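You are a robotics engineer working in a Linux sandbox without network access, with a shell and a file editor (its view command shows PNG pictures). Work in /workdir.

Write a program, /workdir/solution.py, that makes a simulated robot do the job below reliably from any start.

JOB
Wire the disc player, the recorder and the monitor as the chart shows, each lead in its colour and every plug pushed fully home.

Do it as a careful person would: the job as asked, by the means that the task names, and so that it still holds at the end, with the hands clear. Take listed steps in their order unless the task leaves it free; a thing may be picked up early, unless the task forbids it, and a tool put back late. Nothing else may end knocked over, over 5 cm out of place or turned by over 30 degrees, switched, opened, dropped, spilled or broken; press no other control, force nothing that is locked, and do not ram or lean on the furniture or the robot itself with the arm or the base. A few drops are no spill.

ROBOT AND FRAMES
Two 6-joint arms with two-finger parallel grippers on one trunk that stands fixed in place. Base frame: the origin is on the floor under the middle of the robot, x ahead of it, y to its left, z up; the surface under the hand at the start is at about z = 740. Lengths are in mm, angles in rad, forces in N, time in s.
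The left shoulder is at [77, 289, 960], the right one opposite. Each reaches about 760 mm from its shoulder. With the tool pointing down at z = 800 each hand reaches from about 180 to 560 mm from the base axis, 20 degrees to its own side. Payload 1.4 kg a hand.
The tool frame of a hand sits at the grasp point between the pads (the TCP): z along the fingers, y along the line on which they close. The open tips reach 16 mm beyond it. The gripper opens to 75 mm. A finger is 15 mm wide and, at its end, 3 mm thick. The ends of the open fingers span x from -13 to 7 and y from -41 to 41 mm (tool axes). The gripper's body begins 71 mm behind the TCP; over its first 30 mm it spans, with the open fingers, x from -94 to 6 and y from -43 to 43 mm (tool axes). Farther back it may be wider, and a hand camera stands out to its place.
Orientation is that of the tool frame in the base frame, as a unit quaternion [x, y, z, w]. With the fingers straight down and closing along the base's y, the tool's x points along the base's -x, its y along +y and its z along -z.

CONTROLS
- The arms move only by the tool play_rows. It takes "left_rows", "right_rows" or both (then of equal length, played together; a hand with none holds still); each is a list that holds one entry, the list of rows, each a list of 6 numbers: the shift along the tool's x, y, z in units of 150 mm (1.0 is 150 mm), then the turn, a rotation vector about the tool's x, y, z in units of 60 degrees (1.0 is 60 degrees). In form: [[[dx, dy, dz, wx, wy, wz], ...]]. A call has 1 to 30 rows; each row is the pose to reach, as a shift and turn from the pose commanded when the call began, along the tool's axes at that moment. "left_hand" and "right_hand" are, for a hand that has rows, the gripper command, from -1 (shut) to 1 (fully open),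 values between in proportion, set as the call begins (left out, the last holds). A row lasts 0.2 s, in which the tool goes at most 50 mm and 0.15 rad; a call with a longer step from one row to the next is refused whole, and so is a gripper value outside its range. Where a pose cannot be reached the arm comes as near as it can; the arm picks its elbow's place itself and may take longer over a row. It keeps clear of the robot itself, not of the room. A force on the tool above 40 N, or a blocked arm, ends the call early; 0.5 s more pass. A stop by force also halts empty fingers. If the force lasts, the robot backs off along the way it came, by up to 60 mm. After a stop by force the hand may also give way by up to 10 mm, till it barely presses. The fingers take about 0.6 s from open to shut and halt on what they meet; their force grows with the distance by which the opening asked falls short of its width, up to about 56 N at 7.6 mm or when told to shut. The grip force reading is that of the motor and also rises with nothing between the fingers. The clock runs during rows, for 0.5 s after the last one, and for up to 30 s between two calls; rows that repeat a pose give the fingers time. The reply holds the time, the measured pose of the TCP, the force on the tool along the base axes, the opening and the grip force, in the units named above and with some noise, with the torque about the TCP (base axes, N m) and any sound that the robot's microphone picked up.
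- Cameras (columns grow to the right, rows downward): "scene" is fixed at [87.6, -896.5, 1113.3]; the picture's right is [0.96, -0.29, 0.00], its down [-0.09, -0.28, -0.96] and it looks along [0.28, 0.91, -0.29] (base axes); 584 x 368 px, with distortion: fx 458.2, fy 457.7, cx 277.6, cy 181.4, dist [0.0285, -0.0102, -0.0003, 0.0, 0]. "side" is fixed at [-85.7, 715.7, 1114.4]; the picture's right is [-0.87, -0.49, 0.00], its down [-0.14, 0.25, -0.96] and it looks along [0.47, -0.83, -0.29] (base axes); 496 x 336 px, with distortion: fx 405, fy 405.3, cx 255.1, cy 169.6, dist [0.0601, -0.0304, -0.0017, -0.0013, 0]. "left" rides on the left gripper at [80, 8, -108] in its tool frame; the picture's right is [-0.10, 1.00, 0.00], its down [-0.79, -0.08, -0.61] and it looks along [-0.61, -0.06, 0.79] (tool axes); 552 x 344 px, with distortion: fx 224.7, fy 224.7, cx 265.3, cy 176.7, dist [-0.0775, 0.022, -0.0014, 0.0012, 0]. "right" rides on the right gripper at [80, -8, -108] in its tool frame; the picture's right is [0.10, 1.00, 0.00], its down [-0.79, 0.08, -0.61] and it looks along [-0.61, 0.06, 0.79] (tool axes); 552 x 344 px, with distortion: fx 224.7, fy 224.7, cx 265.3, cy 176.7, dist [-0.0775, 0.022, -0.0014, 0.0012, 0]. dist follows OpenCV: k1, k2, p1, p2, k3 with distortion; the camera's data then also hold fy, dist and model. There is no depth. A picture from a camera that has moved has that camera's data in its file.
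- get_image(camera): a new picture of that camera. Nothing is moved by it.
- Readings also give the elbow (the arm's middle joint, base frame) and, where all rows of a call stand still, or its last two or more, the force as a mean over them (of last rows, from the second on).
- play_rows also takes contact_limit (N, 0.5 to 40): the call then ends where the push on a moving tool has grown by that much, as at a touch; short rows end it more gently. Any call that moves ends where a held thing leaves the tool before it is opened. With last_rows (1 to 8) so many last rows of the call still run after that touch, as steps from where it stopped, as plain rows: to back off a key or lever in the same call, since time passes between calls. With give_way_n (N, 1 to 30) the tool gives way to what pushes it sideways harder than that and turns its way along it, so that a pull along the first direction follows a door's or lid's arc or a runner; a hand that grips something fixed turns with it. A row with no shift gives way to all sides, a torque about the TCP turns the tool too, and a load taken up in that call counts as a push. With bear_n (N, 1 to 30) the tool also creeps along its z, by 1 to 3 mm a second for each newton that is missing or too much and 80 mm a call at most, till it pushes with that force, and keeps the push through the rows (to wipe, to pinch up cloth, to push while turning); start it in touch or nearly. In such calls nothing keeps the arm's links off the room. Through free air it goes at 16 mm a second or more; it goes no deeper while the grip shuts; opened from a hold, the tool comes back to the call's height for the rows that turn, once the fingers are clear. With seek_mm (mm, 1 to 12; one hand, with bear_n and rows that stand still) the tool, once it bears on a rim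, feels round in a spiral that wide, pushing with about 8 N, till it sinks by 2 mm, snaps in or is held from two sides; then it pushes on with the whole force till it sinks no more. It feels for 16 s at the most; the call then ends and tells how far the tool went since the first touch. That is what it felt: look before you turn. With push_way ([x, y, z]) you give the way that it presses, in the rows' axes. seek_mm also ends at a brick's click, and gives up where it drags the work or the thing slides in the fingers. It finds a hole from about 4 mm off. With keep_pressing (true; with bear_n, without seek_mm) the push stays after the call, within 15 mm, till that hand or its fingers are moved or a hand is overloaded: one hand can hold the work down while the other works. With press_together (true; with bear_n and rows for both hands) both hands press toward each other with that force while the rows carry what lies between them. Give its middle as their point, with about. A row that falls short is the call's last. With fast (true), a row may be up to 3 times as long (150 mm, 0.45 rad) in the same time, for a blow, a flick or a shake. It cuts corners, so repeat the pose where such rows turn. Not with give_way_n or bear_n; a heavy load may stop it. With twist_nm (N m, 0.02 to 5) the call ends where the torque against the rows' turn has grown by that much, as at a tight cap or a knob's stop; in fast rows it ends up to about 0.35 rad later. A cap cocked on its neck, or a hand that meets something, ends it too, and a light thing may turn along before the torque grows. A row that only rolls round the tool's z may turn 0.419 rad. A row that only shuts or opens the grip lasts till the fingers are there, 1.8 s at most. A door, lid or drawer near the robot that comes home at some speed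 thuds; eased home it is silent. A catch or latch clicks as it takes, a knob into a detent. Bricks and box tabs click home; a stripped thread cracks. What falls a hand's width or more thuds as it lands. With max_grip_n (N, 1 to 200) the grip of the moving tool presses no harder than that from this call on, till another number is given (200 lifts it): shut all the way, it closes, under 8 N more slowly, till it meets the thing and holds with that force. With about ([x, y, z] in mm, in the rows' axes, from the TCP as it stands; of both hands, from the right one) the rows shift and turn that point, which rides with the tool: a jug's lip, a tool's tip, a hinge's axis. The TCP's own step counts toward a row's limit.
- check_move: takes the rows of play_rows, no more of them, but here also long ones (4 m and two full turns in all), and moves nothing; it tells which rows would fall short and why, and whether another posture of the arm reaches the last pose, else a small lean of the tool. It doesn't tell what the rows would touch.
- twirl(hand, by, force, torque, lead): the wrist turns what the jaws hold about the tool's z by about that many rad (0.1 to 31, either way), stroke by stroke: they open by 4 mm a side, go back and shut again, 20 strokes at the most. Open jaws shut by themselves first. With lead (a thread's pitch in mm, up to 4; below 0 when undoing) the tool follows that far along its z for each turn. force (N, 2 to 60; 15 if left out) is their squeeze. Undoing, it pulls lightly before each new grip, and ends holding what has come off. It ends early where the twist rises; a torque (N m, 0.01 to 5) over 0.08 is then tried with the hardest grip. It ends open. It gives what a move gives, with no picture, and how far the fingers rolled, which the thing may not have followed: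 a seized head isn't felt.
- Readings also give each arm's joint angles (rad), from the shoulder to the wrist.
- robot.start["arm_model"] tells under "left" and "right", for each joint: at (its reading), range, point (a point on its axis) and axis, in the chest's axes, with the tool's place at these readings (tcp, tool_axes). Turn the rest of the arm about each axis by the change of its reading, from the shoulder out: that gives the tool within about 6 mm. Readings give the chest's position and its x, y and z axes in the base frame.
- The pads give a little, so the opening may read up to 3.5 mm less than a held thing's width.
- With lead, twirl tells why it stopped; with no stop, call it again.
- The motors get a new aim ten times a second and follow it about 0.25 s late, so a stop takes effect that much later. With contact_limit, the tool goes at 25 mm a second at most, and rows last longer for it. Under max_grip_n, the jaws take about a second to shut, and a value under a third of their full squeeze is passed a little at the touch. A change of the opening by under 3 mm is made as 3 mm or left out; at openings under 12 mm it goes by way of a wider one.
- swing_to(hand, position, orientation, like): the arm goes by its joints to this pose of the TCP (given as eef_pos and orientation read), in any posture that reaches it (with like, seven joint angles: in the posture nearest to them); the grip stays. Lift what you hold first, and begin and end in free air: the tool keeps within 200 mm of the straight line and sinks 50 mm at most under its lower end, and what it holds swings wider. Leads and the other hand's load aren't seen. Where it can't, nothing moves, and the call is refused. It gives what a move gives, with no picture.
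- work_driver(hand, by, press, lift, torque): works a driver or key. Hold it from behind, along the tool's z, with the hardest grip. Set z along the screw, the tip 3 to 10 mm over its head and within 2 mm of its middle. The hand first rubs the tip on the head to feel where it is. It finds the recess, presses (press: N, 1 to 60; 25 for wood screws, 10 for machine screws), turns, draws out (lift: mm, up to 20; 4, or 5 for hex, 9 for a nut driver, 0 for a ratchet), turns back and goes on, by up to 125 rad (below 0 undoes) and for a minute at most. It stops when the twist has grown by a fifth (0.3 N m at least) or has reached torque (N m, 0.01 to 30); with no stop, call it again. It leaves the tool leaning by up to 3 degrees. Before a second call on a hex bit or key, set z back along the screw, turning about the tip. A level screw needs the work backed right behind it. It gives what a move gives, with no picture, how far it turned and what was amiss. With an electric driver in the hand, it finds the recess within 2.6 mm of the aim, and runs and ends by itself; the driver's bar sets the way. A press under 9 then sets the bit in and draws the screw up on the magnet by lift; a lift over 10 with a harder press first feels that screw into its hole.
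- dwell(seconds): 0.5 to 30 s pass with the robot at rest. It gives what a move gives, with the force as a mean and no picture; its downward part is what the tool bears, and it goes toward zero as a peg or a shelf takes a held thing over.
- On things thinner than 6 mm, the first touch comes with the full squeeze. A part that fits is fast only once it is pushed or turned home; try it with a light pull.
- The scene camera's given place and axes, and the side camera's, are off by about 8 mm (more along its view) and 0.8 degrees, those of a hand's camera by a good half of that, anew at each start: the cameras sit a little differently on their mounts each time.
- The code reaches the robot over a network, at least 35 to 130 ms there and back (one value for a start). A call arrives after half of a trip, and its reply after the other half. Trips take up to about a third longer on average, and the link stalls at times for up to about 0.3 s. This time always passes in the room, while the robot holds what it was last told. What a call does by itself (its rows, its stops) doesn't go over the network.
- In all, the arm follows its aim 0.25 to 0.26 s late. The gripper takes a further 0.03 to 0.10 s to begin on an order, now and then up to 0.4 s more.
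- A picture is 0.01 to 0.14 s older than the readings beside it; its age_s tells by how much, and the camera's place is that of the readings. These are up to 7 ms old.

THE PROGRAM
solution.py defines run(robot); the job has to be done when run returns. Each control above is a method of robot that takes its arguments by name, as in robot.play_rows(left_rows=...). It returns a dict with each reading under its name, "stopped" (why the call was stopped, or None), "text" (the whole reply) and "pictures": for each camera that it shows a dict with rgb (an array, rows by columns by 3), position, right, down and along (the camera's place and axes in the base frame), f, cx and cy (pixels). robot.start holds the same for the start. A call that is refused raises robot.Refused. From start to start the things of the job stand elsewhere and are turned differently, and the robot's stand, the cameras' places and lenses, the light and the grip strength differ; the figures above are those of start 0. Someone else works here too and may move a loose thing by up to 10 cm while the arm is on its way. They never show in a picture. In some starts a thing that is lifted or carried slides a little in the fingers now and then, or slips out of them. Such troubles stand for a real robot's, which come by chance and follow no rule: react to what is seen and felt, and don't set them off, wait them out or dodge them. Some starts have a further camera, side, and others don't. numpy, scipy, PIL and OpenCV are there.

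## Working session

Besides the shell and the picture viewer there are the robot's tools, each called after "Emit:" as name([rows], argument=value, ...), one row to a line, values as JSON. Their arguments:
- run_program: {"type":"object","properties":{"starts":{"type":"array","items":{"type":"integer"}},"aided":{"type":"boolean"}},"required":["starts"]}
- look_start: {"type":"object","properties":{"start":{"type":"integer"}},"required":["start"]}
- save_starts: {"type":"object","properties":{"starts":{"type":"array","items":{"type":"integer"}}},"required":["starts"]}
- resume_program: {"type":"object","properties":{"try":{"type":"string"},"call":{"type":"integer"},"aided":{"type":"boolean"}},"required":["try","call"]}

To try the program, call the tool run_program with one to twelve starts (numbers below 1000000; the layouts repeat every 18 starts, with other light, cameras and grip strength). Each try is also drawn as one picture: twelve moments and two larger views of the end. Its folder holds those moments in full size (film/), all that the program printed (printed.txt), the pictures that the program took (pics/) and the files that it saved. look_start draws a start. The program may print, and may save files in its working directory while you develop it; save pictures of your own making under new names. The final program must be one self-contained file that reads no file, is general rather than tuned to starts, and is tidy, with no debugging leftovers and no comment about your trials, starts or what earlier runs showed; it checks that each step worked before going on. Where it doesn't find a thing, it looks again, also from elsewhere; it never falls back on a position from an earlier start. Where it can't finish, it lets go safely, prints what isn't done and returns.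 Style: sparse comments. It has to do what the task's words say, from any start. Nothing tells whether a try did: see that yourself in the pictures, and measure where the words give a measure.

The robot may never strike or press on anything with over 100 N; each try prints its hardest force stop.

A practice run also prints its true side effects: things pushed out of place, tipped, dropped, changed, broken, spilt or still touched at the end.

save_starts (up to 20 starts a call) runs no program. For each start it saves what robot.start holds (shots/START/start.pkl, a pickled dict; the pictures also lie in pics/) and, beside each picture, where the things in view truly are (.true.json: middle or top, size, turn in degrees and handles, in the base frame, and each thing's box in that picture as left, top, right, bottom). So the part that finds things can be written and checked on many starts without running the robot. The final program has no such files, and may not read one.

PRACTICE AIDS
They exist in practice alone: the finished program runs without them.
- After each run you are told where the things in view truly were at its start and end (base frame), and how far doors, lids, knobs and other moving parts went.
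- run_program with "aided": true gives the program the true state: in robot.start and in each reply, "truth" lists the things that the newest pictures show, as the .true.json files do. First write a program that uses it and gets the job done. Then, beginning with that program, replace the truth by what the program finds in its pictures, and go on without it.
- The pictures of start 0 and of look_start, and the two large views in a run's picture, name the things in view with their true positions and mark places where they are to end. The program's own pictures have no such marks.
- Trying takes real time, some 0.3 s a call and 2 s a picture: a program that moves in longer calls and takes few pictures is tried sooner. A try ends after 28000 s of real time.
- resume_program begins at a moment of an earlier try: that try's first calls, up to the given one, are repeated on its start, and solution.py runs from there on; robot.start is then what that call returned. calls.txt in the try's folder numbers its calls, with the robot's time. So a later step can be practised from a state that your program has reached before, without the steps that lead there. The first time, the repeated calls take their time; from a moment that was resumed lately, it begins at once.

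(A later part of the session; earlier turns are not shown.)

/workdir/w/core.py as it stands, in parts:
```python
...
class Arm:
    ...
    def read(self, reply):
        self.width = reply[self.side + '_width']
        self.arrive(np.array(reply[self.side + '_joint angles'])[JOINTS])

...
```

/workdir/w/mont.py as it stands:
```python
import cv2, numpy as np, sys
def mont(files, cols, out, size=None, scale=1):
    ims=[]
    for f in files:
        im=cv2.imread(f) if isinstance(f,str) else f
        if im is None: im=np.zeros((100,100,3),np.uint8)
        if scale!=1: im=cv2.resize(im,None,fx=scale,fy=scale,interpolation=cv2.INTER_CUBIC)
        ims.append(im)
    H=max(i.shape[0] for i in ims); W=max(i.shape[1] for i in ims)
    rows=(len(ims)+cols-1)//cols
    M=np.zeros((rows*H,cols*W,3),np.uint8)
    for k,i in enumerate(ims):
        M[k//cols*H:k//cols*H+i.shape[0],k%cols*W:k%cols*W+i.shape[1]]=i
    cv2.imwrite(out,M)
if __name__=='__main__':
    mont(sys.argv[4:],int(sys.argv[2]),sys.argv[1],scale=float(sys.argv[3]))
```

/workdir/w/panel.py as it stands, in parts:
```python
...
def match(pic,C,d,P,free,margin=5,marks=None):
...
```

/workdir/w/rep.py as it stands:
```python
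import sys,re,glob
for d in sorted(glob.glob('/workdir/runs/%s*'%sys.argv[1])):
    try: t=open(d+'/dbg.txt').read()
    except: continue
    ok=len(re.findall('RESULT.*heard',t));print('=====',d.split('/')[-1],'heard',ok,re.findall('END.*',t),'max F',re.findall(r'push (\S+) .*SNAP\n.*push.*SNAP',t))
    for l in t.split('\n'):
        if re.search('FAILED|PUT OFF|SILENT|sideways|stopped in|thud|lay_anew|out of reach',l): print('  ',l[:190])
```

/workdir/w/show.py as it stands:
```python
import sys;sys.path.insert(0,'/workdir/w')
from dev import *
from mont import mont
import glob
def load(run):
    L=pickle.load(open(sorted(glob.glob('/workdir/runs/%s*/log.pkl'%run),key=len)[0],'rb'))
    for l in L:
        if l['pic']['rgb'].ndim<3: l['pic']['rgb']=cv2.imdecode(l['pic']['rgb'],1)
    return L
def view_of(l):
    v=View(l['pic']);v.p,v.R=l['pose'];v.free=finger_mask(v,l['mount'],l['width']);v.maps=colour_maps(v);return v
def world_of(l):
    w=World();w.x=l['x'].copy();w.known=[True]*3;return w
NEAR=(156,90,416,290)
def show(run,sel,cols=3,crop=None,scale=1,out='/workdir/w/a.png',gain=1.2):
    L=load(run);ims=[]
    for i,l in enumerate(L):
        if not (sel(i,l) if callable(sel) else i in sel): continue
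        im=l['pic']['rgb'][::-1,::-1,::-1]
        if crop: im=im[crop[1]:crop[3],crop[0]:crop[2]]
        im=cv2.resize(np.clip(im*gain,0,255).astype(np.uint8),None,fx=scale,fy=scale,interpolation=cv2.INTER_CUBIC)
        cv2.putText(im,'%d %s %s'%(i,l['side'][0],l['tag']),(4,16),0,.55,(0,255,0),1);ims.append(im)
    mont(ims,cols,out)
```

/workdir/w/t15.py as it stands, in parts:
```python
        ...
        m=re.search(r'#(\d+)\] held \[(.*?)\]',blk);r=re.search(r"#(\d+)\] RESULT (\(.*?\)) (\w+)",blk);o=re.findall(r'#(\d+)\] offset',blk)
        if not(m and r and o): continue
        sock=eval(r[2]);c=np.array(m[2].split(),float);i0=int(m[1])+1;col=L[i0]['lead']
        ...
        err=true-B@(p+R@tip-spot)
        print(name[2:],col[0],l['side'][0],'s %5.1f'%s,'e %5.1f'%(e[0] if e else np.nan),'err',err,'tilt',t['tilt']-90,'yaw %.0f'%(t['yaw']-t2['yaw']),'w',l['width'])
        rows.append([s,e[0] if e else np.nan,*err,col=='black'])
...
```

Emit:
run_program(starts=[0,1,2,4,5,6], aided=true)

```text
start 0: the program ran to its end; ended at 843 s after 496 calls; force stops 1, the hardest at 40 N; side effects: none; picture: runs/028_start0/film.png
truly, at the start (base frame, mm): yellow lead middle [302.0, 311.0, 743.0]; yellow plug middle [411.0, 338.0, 746.0], turned -97.0 degrees; yellow plug middle [401.0, 259.0, 746.0], turned -97.0 degrees; white lead middle [298.0, -35.0, 744.0]; white plug middle [397.0, -16.0, 746.0], turned -108.0 degrees; white plug middle [394.0, -103.0, 746.0], turned -107.0 degrees; red lead middle [313.0, 193.0, 743.0]; red plug middle [421.0, 224.0, 746.0], turned -95.0 degrees; red plug middle [414.0, 144.0, 746.0], turned -95.0 degrees; black lead middle [336.0, -97.0, 743.0]; black plug middle [440.0, -71.0, 746.0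], turned -98.0 degrees; black plug middle [429.0, -151.0, 746.0], turned -98.0 degrees; yellow lead middle [332.0, -415.0, 743.0]; yellow plug middle [437.0, -374.0, 746.0], turned -90.0 degrees; yellow plug middle [437.0, -454.0, 746.0], turned -90.0 degrees; white lead middle [283.0, -183.0, 743.0]
truly, at the end (base frame, mm): yellow lead middle [380.0, 195.0, 765.0]; yellow plug middle [463.0, 291.0, 785.0], turned -84.0 degrees; yellow plug middle [487.0, 118.0, 785.0], turned -90.0 degrees; white lead middle [385.0, 157.0, 768.0]; white plug middle [467.0, 251.0, 785.0], turned -84.0 degrees; white plug middle [488.0, 78.0, 785.0], turned -90.0 degrees; red lead middle [385.0, 119.0, 763.0]; red plug middle [471.0, 212.0, 785.0], turned -84.0 degrees; red plug middle [488.0, 38.0, 785.0], turned -90.0 degrees; black lead middle [397.0, -231.0, 763.0]; black plug middle [488.0, -177.0, 785.0], turned -90.0 degrees; black plug middle [496.0, -281.0, 785.0], turned -92.0 degrees; yellow lead middle [406.0, -206.0, 770.0]; yellow plug middle [488.0, -93.0, 785.0], turned -89.0 degrees; yellow plug middle [496.0, -323.0, 785.0], turned -93.0 degrees; white lead middle [452.0, -261.0, 786.0]
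Trying again: a cable lay beside a white plug
Trying again: a cable lay beside a yellow plug
Trying again: a yellow plug had moved

start 1: the program ran to its end; ended at 669 s after 425 calls; force stops 0; side effects: none; picture: runs/028_start1/film.png
truly, at the start (base frame, mm): yellow lead middle [235.0, 224.0, 743.0]; yellow plug middle [332.0, 280.0, 746.0], turned -81.0 degrees; yellow plug middle [345.0, 201.0, 746.0], turned -81.0 degrees; white lead middle [279.0, 24.0, 743.0]; white plug middle [388.0, 11.0, 746.0], turned -118.0 degrees; white plug middle [350.0, -59.0, 746.0], turned -118.0 degrees; red lead middle [319.0, 135.0, 743.0]; red plug middle [427.0, 165.0, 746.0], turned -95.0 degrees; red plug middle [420.0, 85.0, 746.0], turned -95.0 degrees; black lead middle [294.0, -96.0, 743.0]; black plug middle [399.0, -112.0, 746.0], turned -120.0 degrees; black plug middle [359.0, -181.0, 746.0], turned -120.0 degrees; yellow lead middle [270.0, -461.0, 743.0]; yellow plug middle [360.0, -394.0, 746.0], turned -74.0 degrees; yellow plug middle [382.0, -471.0, 746.0], turned -74.0 degrees; white lead middle [289.0, -268.0, 743.0]
truly, at the end (base frame, mm): yellow lead middle [370.0, 165.0, 767.0]; yellow plug middle [477.0, 248.0, 785.0], turned -92.0 degrees; yellow plug middle [452.0, 72.0, 785.0], turned -91.0 degrees; white lead middle [373.0, 122.0, 766.0]; white plug middle [475.0, 207.0, 785.0], turned -91.0 degrees; white plug middle [452.0, 32.0, 785.0], turned -90.0 degrees; red lead middle [376.0, 98.0, 762.0]; red plug middle [474.0, 168.0, 785.0], turned -92.0 degrees; red plug middle [452.0, -8.0, 785.0], turned -90.0 degrees; black lead middle [373.0, -285.0, 763.0]; black plug middle [449.0, -223.0, 785.0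], turned -90.0 degrees; black plug middle [484.0, -325.0, 785.0], turned -90.0 degrees; yellow lead middle [384.0, -256.0, 771.0]; yellow plug middle [452.0, -138.0, 785.0], turned -90.0 degrees; yellow plug middle [486.0, -367.0, 785.0], turned -91.0 degrees; white lead middle [391.0, -297.0, 766.0]

start 2: the program ran to its end; ended at 1352 s after 958 calls; force stops 5, the hardest at 40 N; side effects: none; picture: runs/028_start2/film.png
truly, at the start (base frame, mm): yellow lead middle [369.0, 351.0, 743.0]; yellow plug middle [453.0, 426.0, 746.0], turned -69.0 degrees; yellow plug middle [482.0, 352.0, 746.0], turned -69.0 degrees; white lead middle [389.0, 83.0, 743.0]; white plug middle [495.0, 107.0, 746.0], turned -99.0 degrees; white plug middle [483.0, 28.0, 746.0], turned -99.0 degrees; red lead middle [365.0, 194.0, 743.0]; red plug middle [471.0, 228.0, 746.0], turned -93.0 degrees; red plug middle [467.0, 148.0, 746.0], turned -93.0 degrees; black lead middle [316.0, 94.0, 744.0]; black plug middle [423.0, 90.0, 747.0], turned -112.0 degrees; black plug middle [391.0, 17.0, 746.0], turned -114.0 degrees; yellow lead middle [379.0, -245.0, 743.0]; yellow plug middle [467.0, -175.0, 746.0], turned -73.0 degrees; yellow plug middle [491.0, -251.0, 746.0], turned -73.0 degrees; white lead middle [243.0, -94.0, 742.0]
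truly, at the end (base frame, mm): yellow lead middle [443.0, 248.0, 767.0]; yellow plug middle [536.0, 340.0, 785.0], turned -90.0 degrees; yellow plug middle [539.0, 162.0, 785.0], turned -87.0 degrees; white lead middle [451.0, 200.0, 766.0]; white plug middle [536.0, 300.0, 785.0], turned -89.0 degrees; white plug middle [541.0, 122.0, 785.0], turned -87.0 degrees; red lead middle [449.0, 179.0, 763.0]; red plug middle [536.0, 260.0, 785.0], turned -90.0 degrees; red plug middle [544.0, 83.0, 785.0], turned -87.0 degrees; black lead middle [451.0, -165.0, 765.0]; black plug middle [553.0, -132.0, 785.0], turned -87.0 degrees; black plug middle [535.0, -225.0, 785.0], turned -90.0 degrees; yellow lead middle [453.0, -150.0, 763.0]; yellow plug middle [551.0, -48.0, 785.0], turned -86.0 degrees; yellow plug middle [528.0, -266.0, 783.0], turned -93.0 degrees; white lead middle [463.0, -199.0, 768.0]
Trying again: a yellow plug would not go in
Trying again: a yellow plug would not go in
Trying again: a black plug would not go in
Trying again: a black plug had moved
Trying again: a black lead was missed
Trying again: a black plug had moved

start 4: the program ran to its end; ended at 1097 s after 581 calls; force stops 0; side effects: none; picture: runs/028_start4/film.png
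truly, at the start (base frame, mm): yellow lead middle [244.0, 364.0, 743.0]; yellow plug middle [337.0, 427.0, 746.0], turned -77.0 degrees; yellow plug middle [355.0, 349.0, 746.0], turned -77.0 degrees; white lead middle [241.0, 61.0, 743.0]; white plug middle [347.0, 88.0, 747.0], turned -97.0 degrees; white plug middle [337.0, 8.0, 746.0], turned -97.0 degrees; red lead middle [285.0, 204.0, 743.0]; red plug middle [361.0, 287.0, 746.0], turned -63.0 degrees; red plug middle [397.0, 216.0, 746.0], turned -63.0 degrees; black lead middle [349.0, 118.0, 743.0]; black plug middle [456.0, 123.0, 746.0], turned -109.0 degrees; black plug middle [430.0, 47.0, 746.0], turned -109.0 degrees; yellow lead middle [266.0, -244.0, 743.0]; yellow plug middle [377.0, -226.0, 746.0], turned -102.0 degrees; yellow plug middle [361.0, -304.0, 746.0], turned -102.0 degrees; white lead middle [234.0, -81.0, 743.0]
truly, at the end (base frame, mm): yellow lead middle [378.0, 295.0, 766.0]; yellow plug middle [459.0, 388.0, 785.0], turned -82.0 degrees; yellow plug middle [489.0, 226.0, 785.0], turned -91.0 degrees; white lead middle [275.0, -83.0, 752.0]; white plug middle [366.0, -100.0, 749.0], turned 102.0 degrees; white plug middle [361.0, -123.0, 746.0], turned 48.0 degrees; red lead middle [382.0, 220.0, 763.0]; red plug middle [470.0, 309.0, 785.0], turned -82.0 degrees; red plug middle [488.0, 146.0, 785.0], turned -91.0 degrees; black lead middle [396.0, -118.0, 763.0]; black plug middle [482.0, -68.0, 784.0], turned -93.0 degrees; black plug middle [491.0, -176.0, 785.0], turned -94.0 degrees; yellow lead middle [407.0, -98.0, 763.0]; yellow plug middle [486.0, 16.0, 785.0], turned -91.0 degrees; yellow plug middle [490.0, -218.0, 785.0], turned -93.0 degrees; white lead middle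 [414.0, -138.0, 764.0]
Trying again: a white plug had moved
Put off: a white plug was not found
Put off: a white plug was not found
Trying again: a white plug had moved
Trying again: a cable lay beside a white plug
Trying again: a white lead was missed
Trying again: a white lead was missed
Trying again: a white plug had moved
Trying again: a white lead was missed
Trying again: a cable caught
Trying again: a white plug had moved
Not done: no white plug in LEFT OUT of the disc player
Not done: no white plug in LEFT IN of the recorder

start 5: the program ran to its end; ended at 908 s after 546 calls; force stops 0; side effects: none; picture: runs/028_start5/film.png
truly, at the start (base frame, mm): yellow lead middle [384.0, 371.0, 743.0]; yellow plug middle [497.0, 373.0, 746.0], turned -110.0 degrees; yellow plug middle [470.0, 298.0, 746.0], turned -110.0 degrees; white lead middle [399.0, 49.0, 743.0]; white plug middle [506.0, 72.0, 746.0], turned -99.0 degrees; white plug middle [493.0, -7.0, 746.0], turned -99.0 degrees; red lead middle [275.0, 56.0, 743.0]; red plug middle [361.0, 127.0, 746.0], turned -71.0 degrees; red plug middle [387.0, 52.0, 747.0], turned -71.0 degrees; black lead middle [363.0, -202.0, 744.0]; black plug middle [455.0, -149.0, 746.0], turned -84.0 degrees; black plug middle [468.0, -229.0, 746.0], turned -80.0 degrees; yellow lead middle [358.0, -391.0, 743.0]; yellow plug middle [468.0, -368.0, 746.0], turned -99.0 degrees; yellow plug middle [456.0, -447.0, 746.0], turned -99.0 degrees; white lead middle [347.0, -217.0, 743.0]
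truly, at the end (base frame, mm): yellow lead middle [440.0, 204.0, 765.0]; yellow plug middle [536.0, 290.0, 785.0], turned -90.0 degrees; yellow plug middle [536.0, 120.0, 785.0], turned -90.0 degrees; white lead middle [446.0, 165.0, 762.0]; white plug middle [536.0, 250.0, 785.0], turned -90.0 degrees; white plug middle [536.0, 80.0, 785.0], turned -90.0 degrees; red lead middle [441.0, 126.0, 763.0]; red plug middle [536.0, 210.0, 785.0], turned -90.0 degrees; red plug middle [536.0, 40.0, 785.0], turned -90.0 degrees; black lead middle [444.0, -197.0, 800.0]; black plug middle [534.0, -175.0, 785.0], turned -89.0 degrees; black plug middle [522.0, -275.0, 785.0], turned -94.0 degrees; yellow lead middle [445.0, -197.0, 770.0]; yellow plug middle [536.0, -90.0, 785.0], turned -90.0 degrees; yellow plug middle [524.0, -318.0, 785.0], turned -93.0 degrees; white lead middle [452.0, -231.0, 770.0]
Trying again: a cable lay beside a yellow plug
Trying again: a cable caught
Trying again: a cable caught
Trying again: a yellow lead was missed
Trying again: a yellow lead was missed
Trying again: a cable caught
Trying again: a cable caught

start 6: the program ran to its end; ended at 929 s after 641 calls; force stops 2, the hardest at 40 N; side effects: none; picture: runs/028_start6/film.png
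truly, at the start (base frame, mm): yellow lead middle [303.0, 244.0, 744.0]; yellow plug middle [401.0, 298.0, 746.0], turned -81.0 degrees; yellow plug middle [413.0, 219.0, 746.0], turned -82.0 degrees; white lead middle [412.0, 114.0, 743.0]; white plug middle [520.0, 121.0, 746.0], turned -108.0 degrees; white plug middle [496.0, 45.0, 746.0], turned -109.0 degrees; red lead middle [298.0, 208.0, 743.0]; red plug middle [403.0, 255.0, 746.0], turned -82.0 degrees; red plug middle [402.0, 178.0, 746.0], turned -87.0 degrees; black lead middle [292.0, 19.0, 744.0]; black plug middle [388.0, 47.0, 746.0], turned -98.0 degrees; black plug middle [394.0, -14.0, 747.0], turned -87.0 degrees; yellow lead middle [298.0, -246.0, 743.0]; yellow plug middle [409.0, -264.0, 746.0], turned -121.0 degrees; yellow plug middle [368.0, -333.0, 746.0], turned -121.0 degrees; white lead middle [351.0, -65.0, 743.0]
truly, at the end (base frame, mm): yellow lead middle [507.0, 256.0, 777.0]; yellow plug middle [538.0, 337.0, 785.0], turned -89.0 degrees; yellow plug middle [557.0, 174.0, 785.0], turned -90.0 degrees; white lead middle [511.0, 218.0, 820.0]; white plug middle [538.0, 297.0, 785.0], turned -89.0 degrees; white plug middle [559.0, 135.0, 785.0], turned -90.0 degrees; red lead middle [451.0, 168.0, 763.0]; red plug middle [536.0, 257.0, 784.0], turned -90.0 degrees; red plug middle [557.0, 95.0, 785.0], turned -90.0 degrees; black lead middle [451.0, -167.0, 763.0]; black plug middle [557.0, -121.0, 785.0], turned -90.0 degrees; black plug middle [534.0, -225.0, 785.0], turned -90.0 degrees; yellow lead middle [463.0, -146.0, 771.0]; yellow plug middle [559.0, -36.0, 785.0], turned -90.0 degrees; yellow plug middle [536.0, -267.0, 785.0], turned -91.0 degrees; white lead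 middle [470.0, -187.0, 766.0]
Trying again: a red plug would not go in
```

```bash
cd /workdir/w && python3 rep.py 028 | head -90
```

```text
===== 028_start0 heard 11 ['END t 968 calls 496'] max F ['9']
   [241 #59] FAILED a cable lay beside a white plug
   [245 #60] next lay_anew <white 331 98 -60° w1.50> <white 309 139 -63° w0.00> left [ 0. 28.] (<white 273 210 -65° w0.00>, <white 294 169 -62° w0.00>)
   [311 #72] sideways 1.345415519090109
   [342 #78] sideways 2.262317788429312
   [376 #84] sideways 0.9653997724736376
      TEXT 392 stopped in row 2 (right hand): the force on the tool passed its limit at 40 N (the readings are from after the stop); the commanded pose is now the measured one ['stopped in row 
      TEXT 402 stopped in row 2 (right hand): the arm was blocked; the commanded pose is now the measured one ['stopped in row 2 (right hand): the arm was blocked; the commanded pose is now the
   [408 #87] RESULT (1, 'VIDEO OUT') SILENT stall 3.5 end [4.  1.3 0.8]
   [417 #90] FAILED a cable lay beside a yellow plug
   [421 #91] next lay_anew <yellow 367 -279 -58° w1.46> <yellow 320 -195 -64° w0.00> right [180.  28.] (<yellow 319 -80 -83° w0.00>, <yellow 336 -175 -77° w0.00>)
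   [432 #92] next lay_anew <yellow 340 -175 -81° w1.46> False right [0. 0.] (<yellow 348 -149 0° w0.00>, <yellow 348 -149 0° w0.00>)
   [453 #97] FAILED a yellow plug had moved
===== 028_start1 heard 12 ['END t 742 calls 425'] max F ['9']
   [85 #27] sideways 8.422065318404336
   [100 #30] sideways 7.247607207169813
   [173 #45] sideways 2.8731742911741174
===== 028_start2 heard 11 ['END t 1783 calls 958'] max F []
   [130 #31] sideways 6.388133647674019
   [189 #40] sideways 4.553005711521955
      TEXT 197 stopped in row 2 (right hand): the arm was blocked; the commanded pose is now the measured one ['stopped in row 2 (right hand): the arm was blocked; the commanded pose is now the
      TEXT 205 stopped in row 2 (right hand): the arm was blocked; the commanded pose is now the measured one ['stopped in row 2 (right hand): the arm was blocked; the commanded pose is now the
      TEXT 213 stopped in row 2 (right hand): the arm was blocked; the commanded pose is now the measured one ['stopped in row 2 (right hand): the arm was blocked; the commanded pose is now the
   [218 #43] FAILED a yellow plug would not go in
   [296 #58] sideways 1.3346766920845754
      TEXT 303 stopped in row 2 (right hand): the force on the tool passed its limit at 40 N (the readings are from after the stop); the commanded pose is now the measured one ['stopped in row 
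      TEXT 312 stopped in row 2 (right hand): the arm was blocked (hand on something outside); the commanded pose is now the measured one ['stopped in row 2 (right hand): the arm was blocked (h
      TEXT 321 stopped in row 2 (right hand): the arm was blocked (hand on something outside); the commanded pose is now the measured one ['stopped in row 2 (right hand): the arm was blocked (h
   [340 #64] sideways 3.9668344551843777
      TEXT 349 stopped in row 2 (right hand): the force on the tool passed its limit at 40 N (the readings are from after the stop); the commanded pose is now the measured one ['stopped in row 
      TEXT 359 stopped in row 2 (right hand): the arm was blocked (hand on something outside); the commanded pose is now the measured one ['stopped in row 2 (right hand): the arm was blocked (h
      TEXT 370 stopped in row 2 (right hand): the arm was blocked (hand on something outside); the commanded pose is now the measured one ['stopped in row 2 (right hand): the arm was blocked (h
   [390 #70] sideways 4.459698935500721
      TEXT 398 stopped in row 2 (right hand): the force on the tool passed its limit at 40 N (the readings are from after the stop); the commanded pose is now the measured one ['stopped in row 
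      TEXT 407 stopped in row 2 (right hand): the arm was blocked (hand on something outside); the commanded pose is now the measured one ['stopped in row 2 (right hand): the arm was blocked (h
      TEXT 416 stopped in row 2 (right hand): the arm was blocked (hand on something outside); the commanded pose is now the measured one ['stopped in row 2 (right hand): the arm was blocked (h
   [421 #73] FAILED a yellow plug would not go in
   [449 #79] sideways 4.529245540009523
   [485 #82] RESULT (2, 'VIDEO IN') SILENT stall 8.6 end [15.4  1.2 -7.2]
   [608 #108] sideways 1.5792701684610024
      TEXT 628 stopped in row 2 (right hand): the arm was blocked (hand on something outside); the commanded pose is now the measured one ['stopped in row 2 (right hand): the arm was blocked (h
   [659 #114] sideways 2.33010195935793
      TEXT 668 stopped in row 2 (right hand): the force on the tool passed its limit at 40 N (the readings are from after the stop); the commanded pose is now the measured one ['stopped in row 
   [685 #117] sideways 2.1828486924532897
      TEXT 695 stopped in row 2 (right hand): the force on the tool passed its limit at 40 N (the readings are from after the stop); the commanded pose is now the measured one ['stopped in row 
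      TEXT 705 stopped in row 2 (right hand): the arm was blocked (hand on something outside); the commanded pose is now the measured one ['stopped in row 2 (right hand): the arm was blocked (h
   [734 #123] sideways 1.3436000088684525
   [742 #123] FAILED a black plug would not go in
   [753 #126] FAILED a black plug had moved
   [757 #127] next lay_anew <black 454 -93 33° w1.46> <black 396 -123 21° w0.00> right [ 0. 28.] (<black 341 -182 35° w0.00>, <black 391 -139 46° w0.00>)
   [761 #127] FAILED a black lead was missed
   [771 #130] FAILED a black plug had moved
   [778 #132] next lay_anew <black 451 -79 41° w1.46> <black 380 -126 23° w0.00> right [ 0. 28.] (<black 350 -237 53° w0.00>, <black 389 -161 70° w0.00>)
   [814 #138] sideways 1.875558858804167
===== 028_start4 heard 10 ['END t 1072 calls 581'] max F []
   [82 #23] sideways 6.881724566978325
   [97 #26] sideways 1.8167760064273732
      TEXT 106 stopped in row 2 (right hand): the arm was blocked; the commanded pose is now the measured one ['stopped in row 2 (right hand): the arm was blocked; the commanded pose is now the
      TEXT 116 stopped in row 2 (right hand): the arm was blocked; the commanded pose is now the measured one ['stopped in row 2 (right hand): the arm was blocked; the commanded pose is now the
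      TEXT 130 None ["right hand out of reach, approached as far as the arm can: row 3 (row 3: the arm would meet the robot's body; short by 21.0 mm and 0.017 rad)"]
   [134 #32] FAILED a white plug had moved
      TEXT 145 None ["right hand out of reach, approached as far as the arm can: row 2 (row 2: the arm would meet the robot's body; short by 15.0 mm and 0.017 rad)"]
   [225 #52] sideways 3.08752824548793
      TEXT 235 stopped in row 1 (right hand): the arm was blocked; the commanded pose is now the measured one ['stopped in row 1 (right hand): the arm was blocked; the commanded pose is now the
   [270 #59] sideways 3.098804197091487
   [408 #89] PUT OFF a white plug was not found
   [430 #99] PUT OFF a white plug was not found
   [455 #110] FAILED a white plug had moved
   [467 #114] next lay_anew <white 354 -98 -159° w1.91> False left [0. 0.] (<white 335 -33 0° w0.00>, <white 335 -33 0° w0.00>)
   [475 #116] FAILED a cable lay beside a white plug
   [487 #120] next lay_anew <white 355 -98 -158° w1.91> <white 399 -33 -109° w0.00> right [180.  28.] (<white 301 28 -45° w0.00>, <white 340 -40 -94° w0.00>)
   [492 #120] FAILED a white lead was missed
   [502 #124] next lay_anew <white 358 -98 -158° w1.91> <white 402 -89 -175° w0.00> right [180.  28.] (<white 407 -44 -134° w0.00>, <white 380 -79 -117° w0.00>)
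   [507 #124] FAILED a white lead was missed
   [520 #129] FAILED a white plug had moved
   [532 #133] next lay_anew <white 356 -96 -179° w1.91> <white 439 -49 -127° w0.00> right [180.  28.] (<white 365 39 -67° w0.00>, <white 364 -57 -119° w0.00>)
   [537 #133] FAILED a white lead was missed
   [549 #138] next lay_anew <white 357 -102 -164° w1.91> <white 414 -76 -133° w0.00> right [180.  28.] (<white 349 19 -57° w0.00>, <white 361 -43 -88° w0.00>)
   [555 #138] FAILED a cable caught
   [567 #143] FAILED a white plug had moved
===== 028_start5 heard 12 ['END t 1102 calls 546'] max F []
   [53 #18] sideways 7.993141323405219
   [302 #71] sideways 2.3658533048874397
   [335 #77] sideways 3.1653757149712947
   [379 #86] FAILED a cable lay beside a yellow plug
   [383 #87] next lay_anew <yellow 446 -367 -76° w1.10> <yellow 372 -316 2° w0.00> right [ 0. 28.] (<yellow 301 -353 35° w0.00>, <yellow 391 -355 -42° w0.00>)
   [388 #87] FAILED a cable caught
   [392 #88] next lay_anew <yellow 457 -371 -64° w1.10> <yellow 358 -324 -6° w0.00> right [ 0. 28.] (<yellow 321 -433 47° w0.00>, <yellow 418 -382 -11° w0.00>)
   [398 #88] FAILED a cable caught
   [402 #89] next lay_anew <yellow 480 -329 -36° w1.10> <yellow 444 -300 -31° w0.00> right [ 0. 28.] (<yellow 399 -297 -11° w0.00>, <yellow 443 -311 -16° w0.00>)
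```

```bash
cd /workdir/w && cat > seg.py <<'E'
import sys,re,glob
d=sorted(glob.glob('/workdir/runs/%s*'%sys.argv[1]),key=len)[0];a,b=int(sys.argv[2]),int(sys.argv[3]);n=0;out=[]
for l in open(d+'/dbg.txt').read().split('\n'):
    m=re.match(r'\[(\d+) ',l) or re.match(r' *TEXT (\d+)',l)
    if m: n=int(m[1])
    if a<=n<=b and not l.startswith('SNAP'):
        l=re.sub(r'(\d\.\d)\d+',r'\1',l) if 'push' in l or 'sideways' in l else l
        l=re.sub(r' +',' ',l).replace('[ ','[')
        if 'TEXT' in l: l=l[:80]
        if ' push ' in l and out and ' push ' in out[-1]: out[-1]+=' | '+l.split(' push ')[1]
        else: out.append(l[:220])
print('\n'.join(out))
E
python3 seg.py 028_start2 108 232; echo; python3 seg.py 028_start0 355 410
```

```text
[108 #26] refind [<yellow 456 -168 18° w0.61>, <yellow 481 -244 17° w0.56>]
[108 #26] next connect <yellow 481 -244 17° w1.17> False right [0. 28.] ((2, 'VIDEO IN'),)
[110 #27] seen [<yellow 479 -245 18° w0.72>]
[110 #27] shift [0. 0. 0.]
[113 #28] seen [<yellow 483 -244 18° w0.42>]
[113 #28] fouling 0
[115 #28] held [-5.2 -0.1 13.8] 11.4
[119 #29] tip -0.5
[123 #31] offset [-11.6 -0.4 -0.5]
[124 #31] last [-5. -0.3 -0.9]
[126 #31] push 3 0.0 [3.6 0.1 2.1]  | 6 0.0 [4.1 0.2 2.9]  | 9 0.0 [4.2 0.3 3.7] 
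[130 #31] sideways 6.3
[134 #32] tip -0.25
[138 #34] offset [-11. 0.5 -0.5]
[139 #34] last [-5. 0.6 -0.3]
[141 #34] push 3 0.0 [4.8 0.7 2.5]  | 6 0.0 [4.9 0.7 2.4]  | 9 0.0 [5.1 0.8 3.1]  | 12 0.0 [5.1 0.9 3.7]  | 14 0.0 [4.7 0.9 3.8]  | 16 2.3 [4.6 1.4 4. ]  | 18 4.6 [4. 1.1 4. ]  | 20 6.8 [3. 1. 0.3]  | 22 9.2 [3.6 1.2 -6. ]  | 24 11.5 [5.1 1.4 -9.6]  | -3 0 [-10.7 -1.8 -8.9] 
[156 #35] tip None
[160 #37] offset [-11.2 0.3 -0.3]
[161 #37] last [-4.7 -0.5 0.6]
[163 #37] push 3 0.0 [9.3 1.7 3.3]  | 6 0.0 [8.8 1.4 0.5]  | 9 0.0 [8.9 1.5 1.3]  | 12 0.0 [9.2 0.9 1.5]  | 14 0.0 [9. 1. 1.5]  | 16 2.3 [9.2 1. 0.4]  | 18 4.6 [10.6 1.2 -3.7]  | 20 6.8 [11.5 1.2 -5.7]  | 22 9.2 [12.4 0.9 -6.3]  | -3 0 [-2.2 -1.1 -15.6]  | -7 0 [-31.6 -3.6 -28.5] 
[178 #38] tip None
[182 #40] offset [-11.3 -0.2 -0.8]
[183 #40] last [-3. 1.1 -0. ]
[185 #40] push 3 0.0 [20.2 1.8 13.5]  | 6 0.0 [24.3 2.1 14.6]  | 9 0.0 [24.1 2.2 14.5] 
[189 #40] sideways 4.5
[190 #40] push 12 0.0 [26. 6.5 16.7]  | 14 0.0 [26.6 6.1 17.6]  | 16 2.3 [25.9 6.1 17.6]  | 18 4.6 [25.7 6. 17.3]  | 20 6.8 [25. 6. 17.3]  | 22 9.2 [25.1 6.8 17.1]  | 24 11.5 [24.6 5.8 17.1] 
 TEXT 197 stopped in row 2 (right hand): the arm was blocked; the commanded pose
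[197 #40] push 26 13.7 [28.2 6.3 16.6]  | 12 0.0 [25.5 4.9 15.3]  | 14 0.0 [25.4 5.1 16.1]  | 16 2.3 [24.9 5.3 15.2]  | 18 4.6 [24.2 5.3 15.2]  | 20 6.8 [23.7 5.3 14.4] 
 TEXT 205 stopped in row 2 (right hand): the arm was blocked; the commanded pose
[205 #41] push 22 9.2 [25.8 5.3 13.9]  | 12 0.0 [25.3 4.8 16.9]  | 14 0.0 [26. 5. 18.6]  | 16 2.3 [25.6 5. 18. ]  | 18 4.6 [24.9 5. 18. ]  | 20 6.8 [24.5 5. 18.1] 
 TEXT 213 stopped in row 2 (right hand): the arm was blocked; the commanded pose
[213 #42] push 22 9.2 [27.5 4.7 17.5]  | -3 0 [15.3 0.5 5.9]  | -7 0 [-16.6 -2.5 -11.7] 
[218 #43] FAILED a yellow plug would not go in
[220 #43] move right [478.8 -245.4 756.6] err [-0.8 0.1 11.3]
[224 #44] refind [<yellow 495 -241 21° w0.68>, <yellow 470 -152 24° w0.62>]
[224 #44] next connect <yellow 470 -152 24° w2.01> False right [0. 28.] ((1, 'VIDEO OUT'),)
[227 #45] seen [<yellow 470 -153 26° w0.72>]
[227 #45] shift [0. 0. 0.]
[230 #46] seen [<yellow 471 -152 25° w0.54>]
[230 #46] fouling 0
[232 #46] held [2.9 0.2 11.1] 11.4

[356 #81] seen [<yellow 437 -374 1° w0.55>]
[356 #81] fouling 0
[357 #81] move right [432.1 -374.1 755.8] err [5.4 -4.4 5.4]
[358 #81] held [7.2 4.8 11.3] 11.3
[365 #82] tip -4.25
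[369 #84] offset [-11.8 0.7 -0. ]
[370 #84] last [-3.1 0.1 1.4]
[372 #84] push 3 0.0 [-3.1 0.1 1.5]  | 6 0.0 [-3.7 0.3 1.6]  | 9 0.0 [3.5 0.2 3.9] 
[376 #84] sideways 0.9
[377 #84] push 12 0.5 [5.3 0.5 3.5]  | 14 2.8 [5. 1. 3.6]  | 16 5.1 [5.8 -0.5 1.9]  | 18 7.4 [6.2 0.1 2.6]  | 20 9.7 [5.4 0. 2.1]  | 22 12.0 [5.9 0.4 3. ]  | 24 14.3 [5.1 -0.3 2. ]  | 26 16.6 [4.5 -0.3 2. ]  | 28 18.9 [4.6 0.2 1.9]  | 12 0.5 [7.3 -1.4 2.6]  | 14 2.8 [7.6 -1.3 2.4]  | 16 5.1 [7.6 -2.1 2.7]  | 18 7.4 [6.7 -2.2 1.7] 
 TEXT 392 stopped in row 2 (right hand): the force on the tool passed its limit 
[392 #85] push 20 9.7 [8.5 -2.4 2.1]  | 12 0.5 [4.9 0.9 1.9]  | 14 2.8 [4.9 0. 2. ]  | 16 5.1 [4.4 0.1 1.3]  | 18 7.4 [4.2 0.3 1.5]  | 20 9.7 [4.1 0.2 1.7]  | 22 12.0 [3.4 0.2 1.7]  | 24 14.3 [3.1 -0.5 1.4] 
 TEXT 402 stopped in row 2 (right hand): the arm was blocked; the commanded pose
[402 #86] push 26 16.6 [6.9 -0.7 1. ]  | -3 0 [4.5 1.7 1.2]  | -7 0 [3.2 1.8 0.3]  | -11 4 [2.6 0.6 -1.6] 
[408 #87] RESULT (1, 'VIDEO OUT') SILENT stall 3.5 end [4. 1.3 0.8]
```

```bash
cd /workdir/w && cat > held.py <<'E'
from show import *
def held(run,idx,col):
    L=load(run)
    for i in idx:
        l=L[i];p,R=l['tool'];T=[t for t in l['truth'] if t['name']==col+' plug']
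        if not T: continue
        t=min(T,key=lambda t:np.linalg.norm(np.array(t['centre'])-p-[0,20,0]))
        print(i,l['tag'],p,'pitch %.0f'%np.degrees(np.arcsin(-R[2,0])),'w',l['width'],t['centre'],'d',np.array(t['centre'])-p,'yaw',t['yaw'],'tilt',t['tilt'])
if __name__=='__main__':
    idx=eval(sys.argv[2]);held(sys.argv[1],idx,sys.argv[3]);show(sys.argv[1],idx,cols=4,crop=(186,110,386,270),scale=2)
E
python3 held.py 028_start2 "[28,29,30,31,32,34,35,37,38,40,42,47]" yellow
```

```text
28 locate [ 474.  -245.1  771.2] pitch 28 w 23.9 [491.0, -251.0, 746.0] d [ 17.   -5.9 -25.2] yaw -73.0 tilt 90
29 check_grip [ 432.6 -258.4  835.3] pitch 6 w 11.4 [443.0, -266.0, 821.0] d [ 10.4  -7.6 -14.3] yaw -91.0 tilt 69
30 sight_panel [ 477.7 -259.4  796.6] pitch 28 w 11.4 [493.0, -268.0, 786.0] d [ 15.3  -8.6 -10.6] yaw -90.0 tilt 91
31 line_up [ 490.6 -258.   796. ] pitch 28 w 11.4 [506.0, -267.0, 785.0] d [ 15.4  -9.  -11. ] yaw -90.0 tilt 90
32 check_grip [ 435.4 -258.   836.1] pitch 6 w 11.4 [445.0, -266.0, 822.0] d [  9.6  -8.  -14.1] yaw -91.0 tilt 69
34 line_up [ 491.3 -256.8  797.7] pitch 28 w 11.4 [506.0, -266.0, 787.0] d [ 14.7  -9.2 -10.7] yaw -90.0 tilt 91
35 check_grip [ 433.6 -255.6  834.3] pitch 5 w 11.4 [442.0, -264.0, 825.0] d [ 8.4 -8.4 -9.3] yaw -89.0 tilt 94
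37 line_up [ 491.7 -257.2  793.2] pitch 28 w 11.4 [504.0, -267.0, 786.0] d [12.3 -9.8 -7.2] yaw -84.0 tilt 117
38 check_grip [ 435.6 -257.6  835.4] pitch 6 w 11.8 [442.0, -266.0, 827.0] d [ 6.4 -8.4 -8.4] yaw -85.0 tilt 113
40 line_up [ 492.1 -257.4  799.8] pitch 28 w 11.8 [503.0, -267.0, 794.0] d [10.9 -9.6 -5.8] yaw -80.0 tilt 135
42 sight_panel [ 530.6 -252.1  818.4] pitch 23 w 11.8 [541.0, -262.0, 812.0] d [10.4 -9.9 -6.4] yaw -80.0 tilt 131
47 check_grip [440.3 -32.3 834.5] pitch 6 w 11.4 [449.0, -40.0, 820.0] d [  8.7  -7.7 -14.5] yaw -90.0 tilt 68
```

View /workdir/w/a.png

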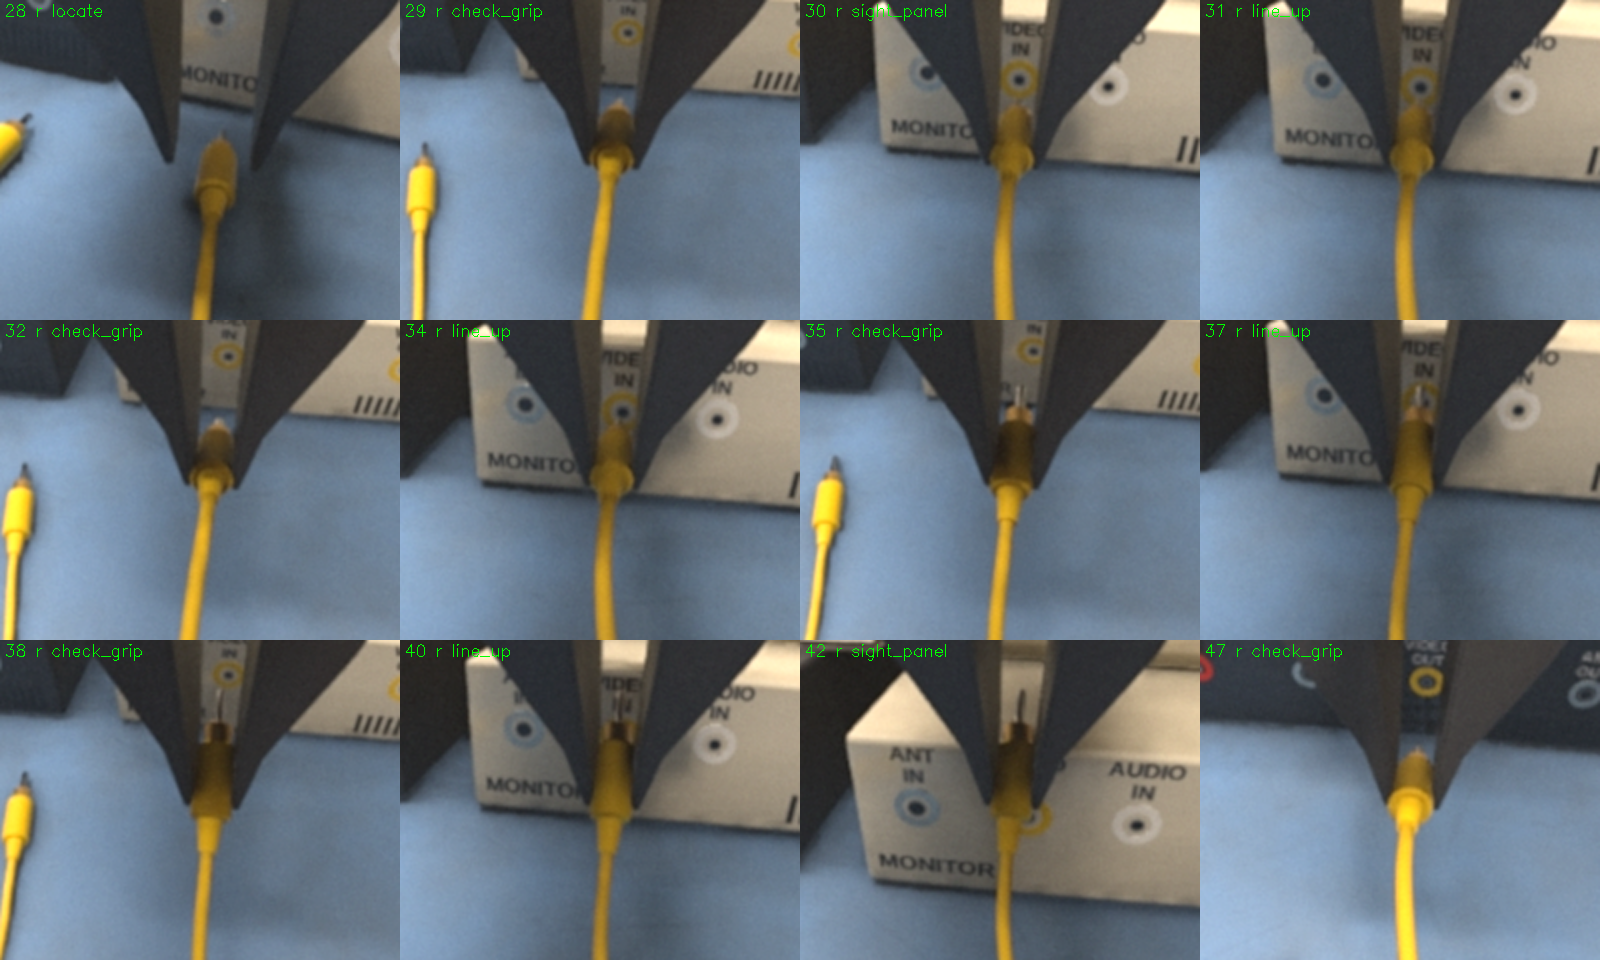

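```bash
cd /workdir/w && sed -i "s/if not(m and r and o): continue/if not(m and r and o) or blk.startswith('lay') or r[3]!='heard': continue/; s/        print(name\[2:\]/        st=re.findall(r'push 9 0.0 \\\\[ *(\\\\S+)',blk)[0]\n        print(st,len(o),name[2:]/" t15.py && python3 t15.py 028 025 | cut -c1-120
```

```text
10. 1 8_start0 r l s   4.5 e   1.8 err [ 3.5 -0.3  0.8] tilt 0 yaw 0 w 11.3
11.7 1 8_start0 r l s   1.1 e   0.0 err [ 0.1  0.4 -0.7] tilt 0 yaw -1 w 11.3
8. 1 8_start0 y l s   1.3 e   0.8 err [ 0.3 -0.4 -0.1] tilt 0 yaw -1 w 11.3
9.4 1 8_start0 y l s   1.5 e   0.5 err [ 1.  -0.1 -0.1] tilt 0 yaw 1 w 11.3
9. 1 8_start0 w l s   1.3 e   0.8 err [ 1.4 -0.6 -0.3] tilt 0 yaw 0 w 11.3
11.9 1 8_start0 w l s   0.9 e   2.0 err [ 4.6  0.4 -0.1] tilt 0 yaw 0 w 11.3
1.7 1 8_start0 b r s   1.1 e   nan err [ 0.7 -0.1  0.9] tilt 0 yaw 0 w 11.3
-0. 1 8_start0 b r s   2.9 e   nan err [ 4.5 -0.1  0.1] tilt 0 yaw 0 w 11.3
10.8 1 8_start0 y r s  -3.6 e  -2.2 err [-6.7  0.2  0.4] tilt -1 yaw 0 w 11.3
4.8 1 8_start1 b r s   1.6 e   1.2 err [-2.8  0.3  0.8] tilt -1 yaw 0 w 11.4
3.5 1 8_start1 b r s   2.0 e   1.5 err [ 0.4 -0.3 -0.5] tilt 0 yaw 0 w 11.4
11.2 1 8_start1 w l s   1.5 e  -1.2 err [-0.8 -0.1 -0.4] tilt 0 yaw 0 w 11.4
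6. 1 8_start1 w l s   1.6 e   0.0 err [ 1.6 -0.5 -1.2] tilt -2 yaw -1 w 11.8
7.2 1 8_start1 r l s   1.8 e  -0.8 err [-0.6 -0.3  0. ] tilt 0 yaw -1 w 11.4
8.6 1 8_start1 r r s   2.7 e  -0.2 err [ 2.  -0.  -0.8] tilt 0 yaw 0 w 11.4
10.1 1 8_start1 y l s   3.0 e  -0.5 err [ 0.3  0.  -0.9] tilt -1 yaw -1 w 11.4
6.8 1 8_start1 y l s  -0.3 e  -1.5 err [-2.4  0.4 -0.4] tilt 0 yaw 0 w 11.4
5.6 1 8_start1 y r s   1.8 e   1.2 err [ 3.3 -0.3  0.1] tilt 0 yaw 0 w 11.4
10.7 1 8_start1 y r s   1.5 e   0.0 err [-2.7  0.1  0.7] tilt 0 yaw 1 w 11.4
5.8 1 8_start2 w l s   1.3 e   1.5 err [ 4.1  0.2 -0.9] tilt 0 yaw -1 w 11.4
5.7 1 8_start2 w l s   3.6 e   2.2 err [ 6.3 -0.3 -0.1] tilt 0 yaw 0 w 11.4
7.5 1 8_start2 y r s  -2.0 e  -1.0 err [-1.3  1.1 -1.6] tilt -1 yaw 0 w 11.4
6.6 1 8_start2 b r s   1.4 e   0.2 err [-4.4  0.1 -0.5] tilt 0 yaw 0 w 11.4
-4.6 1 8_start2 b r s  -1.5 e   nan err [ 1.8  0.3 -2.6] tilt -7 yaw 2 w 11.4
7.3 1 8_start2 r l s   0.9 e  -0.2 err [-0.2  0.1 -0.6] tilt 0 yaw 0 w 11.4
9.1 1 8_start2 r l s   1.4 e   0.0 err [-0.3  1.8 -0.6] tilt -1 yaw 0 w 11.4
10.5 1 8_start2 y l s   0.9 e  -0.2 err [ 0.1  0.9 -0.1] tilt 0 yaw 0 w 11.4
7. 1 8_start2 y l s   0.9 e  -0.2 err [ 0.8  0.9 -1.2] tilt -1 yaw 0 w 11.4
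8.6 1 8_start4 y r s   1.9 e   0.8 err [ 1.4 -0.5 -0.6] tilt 0 yaw 1 w 11.4
-1.7 2 8_start4 y r s  -0.8 e  -0.5 err [ 1.   0.1 -1.5] tilt -8 yaw -3 w 11.7
-0.4 1 8_start4 b r s   0.0 e   1.8 err [ 1.1 -0.2 -1.1] tilt 0 yaw -1 w 11.7
-0.9 1 8_start4 b r s  -0.4 e   0.8 err [ 0.4 -0.2 -1.2] tilt 0 yaw -2 w 11.7
6.1 1 8_start4 r l s   3.2 e   1.0 err [ 3.6 -0.9  0.5] tilt 0 yaw 1 w 11.4
8.8 1 8_start4 r l s   5.2 e   1.2 err [ 3.2 -0.3  0.3] tilt 0 yaw 0 w 11.7
9.5 1 8_start4 y l s   2.4 e   1.2 err [ 3.3 -0.6  0.6] tilt 1 yaw 0 w 11.4
7.6 1 8_start4 y l s   1.8 e   0.5 err [ 2.9 -0.4 -0.5] tilt 0 yaw -1 w 11.7
5. 1 8_start5 w l s   1.5 e   1.2 err [ 4.4 -1.9 -0.9] tilt 0 yaw 0 w 12.0
7.4 1 8_start5 w l s   0.9 e  -0.5 err [-0.3 -1.5 -0.7] tilt 0 yaw 0 w 11.6
7. 1 8_start5 r l s   2.0 e  -0.2 err [ 1.5 -2.1 -0.7] tilt 0 yaw 0 w 12.0
8.4 1 8_start5 r l s   1.7 e  -1.2 err [-0.5 -1.1 -1.5] tilt -2 yaw -1 w 11.6
7. 1 8_start5 y l s   1.8 e  -0.2 err [ 0.5 -2.2 -0.8] tilt 0 yaw 0 w 12.0
7.1 1 8_start5 y l s   0.2 e  -0.8 err [-0.1 -1.7 -0.4] tilt 0 yaw 0 w 11.8
3.7 1 8_start5 b r s   3.6 e   1.5 err [-1.3 -1.3 -1. ] tilt -3 yaw 0 w 12.0
1.6 1 8_start5 b r s   0.1 e   2.0 err [ 2.  -1.3 -0.2] tilt -1 yaw 0 w 11.8
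9.7 1 8_start5 y r s   1.0 e   2.2 err [ 1.5 -2.5  0.7] tilt 0 yaw 0 w 12.0
7.6 1 8_start5 y r s   0.2 e   0.2 err [ 0.2 -1.  -0.5] tilt 0 yaw 1 w 11.9
5.5 1 8_start6 y l s   0.2 e  -0.2 err [-1.3 -1.3 -0.6] tilt 0 yaw 0 w 11.5
3.6 1 8_start6 y l s   1.0 e  -2.0 err [ 0.8 -1.5 -1. ] tilt -6 yaw -2 w 11.5
5.9 1 8_start6 w l s   3.9 e   1.0 err [ 4.7 -1.  -0.4] tilt 1 yaw -1 w 11.5
1.4 1 8_start6 w l s  -1.8 e  -2.5 err [-1.8 -1.4 -2.2] tilt -5 yaw 0 w 11.9
8.4 1 8_start6 r l s  -2.2 e  -2.8 err [-2.3 -1.7 -0.4] tilt -1 yaw -1 w 11.5
6.3 1 8_start6 b r s   4.5 e   nan err [ 0.8 -1.2 -0. ] tilt 0 yaw -1 w 11.5
11.6 1 8_start6 y r s   0.9 e   0.2 err [ 0.9 -1.4 -0.3] tilt 0 yaw 0 w 11.5
11. 1 8_start6 y r s  -0.9 e   0.0 err [-3.4 -0.8 -0.2] tilt 0 yaw 0 w 11.5
8.9 1 5_start0 r l s   2.8 e   0.8 err [ 0.7 -0.1  0.3] tilt 0 yaw 0 w 11.3
13. 1 5_start0 r l s   1.6 e   0.8 err [0.3 0.1 0.2] tilt 0 yaw 0 w 11.3
8.5 1 5_start0 y l s   3.7 e   1.2 err [1.9 0.3 0. ] tilt 0 yaw 0 w 11.3
12.3 1 5_start0 y l s   0.6 e   0.0 err [0.5 0.5 0. ] tilt 0 yaw 1 w 11.3
9.2 1 5_start0 w l s   1.9 e   0.5 err [ 0.4 -0.3 -0.1] tilt 0 yaw 0 w 11.3
3.2 1 5_start0 b r s   1.5 e   1.5 err [ 0.6 -0.2  0.1] tilt 0 yaw 0 w 11.3
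2.1 1 5_start10 r l s   4.5 e   nan err [ 7.4 -3.   0.3] tilt -1 yaw 0 w 11.2
6.5 1 5_start10 r l s   1.9 e   0.0 err [ 1.  -3.1 -0.5] tilt 0 yaw 0 w 11.6
7.4 1 5_start10 w l s   2.3 e   1.0 err [ 0.6 -3.1  0. ] tilt 0 yaw 0 w 11.2
-6.1 4 5_start10 w l s   3.7 e   2.8 err [10.  -2.3 -3.4] tilt -13 yaw 44 w 11.6
4.6 1 5_start10 y l s   1.6 e   0.0 err [ 0.9 -3.1  0.3] tilt 0 yaw 0 w 11.2
6.6 1 5_start10 y l s   1.0 e   0.0 err [-0.8 -2.8  0.1] tilt -1 yaw 1 w 11.2
3.2 1 5_start10 b r s   1.7 e   2.5 err [-1.1 -1.9  0.4] tilt 0 yaw 0 w 11.2
0.9 1 5_start10 b r s   1.5 e   1.8 err [ 3.5 -2.4 -1.2] tilt -2 yaw 0 w 11.2
12.7 1 5_start10 y r s   2.9 e   1.0 err [ 2.5 -2.9 -0.2] tilt 0 yaw 1 w 11.2
11.1 1 5_start10 y r s  -2.1 e  -0.8 err [-5.  -4.1  0.7] tilt 0 yaw 0 w 11.2
mean [ 1.34  0.15  0.86 -0.78 -0.39  0.  ] sd [1.68 1.15 2.65 1.22 0.75 0.  ]
[[ 1.    0.68  0.73  0.01  0.11]
 [ 0.68  1.    0.77 -0.03  0.19]
 [ 0.73  0.77  1.   -0.03 -0.25]
 [ 0.01 -0.03 -0.03  1.   -0.03]
 [ 0.11  0.19 -0.25 -0.03  1.  ]]
2 [ 0.61  1.16 -0.14] 1.5022658562091489
3 [ 0.04 -0.08 -0.83] 1.2193931521320898
4 [-0.01  0.13 -0.39] 0.7318759169815691
```

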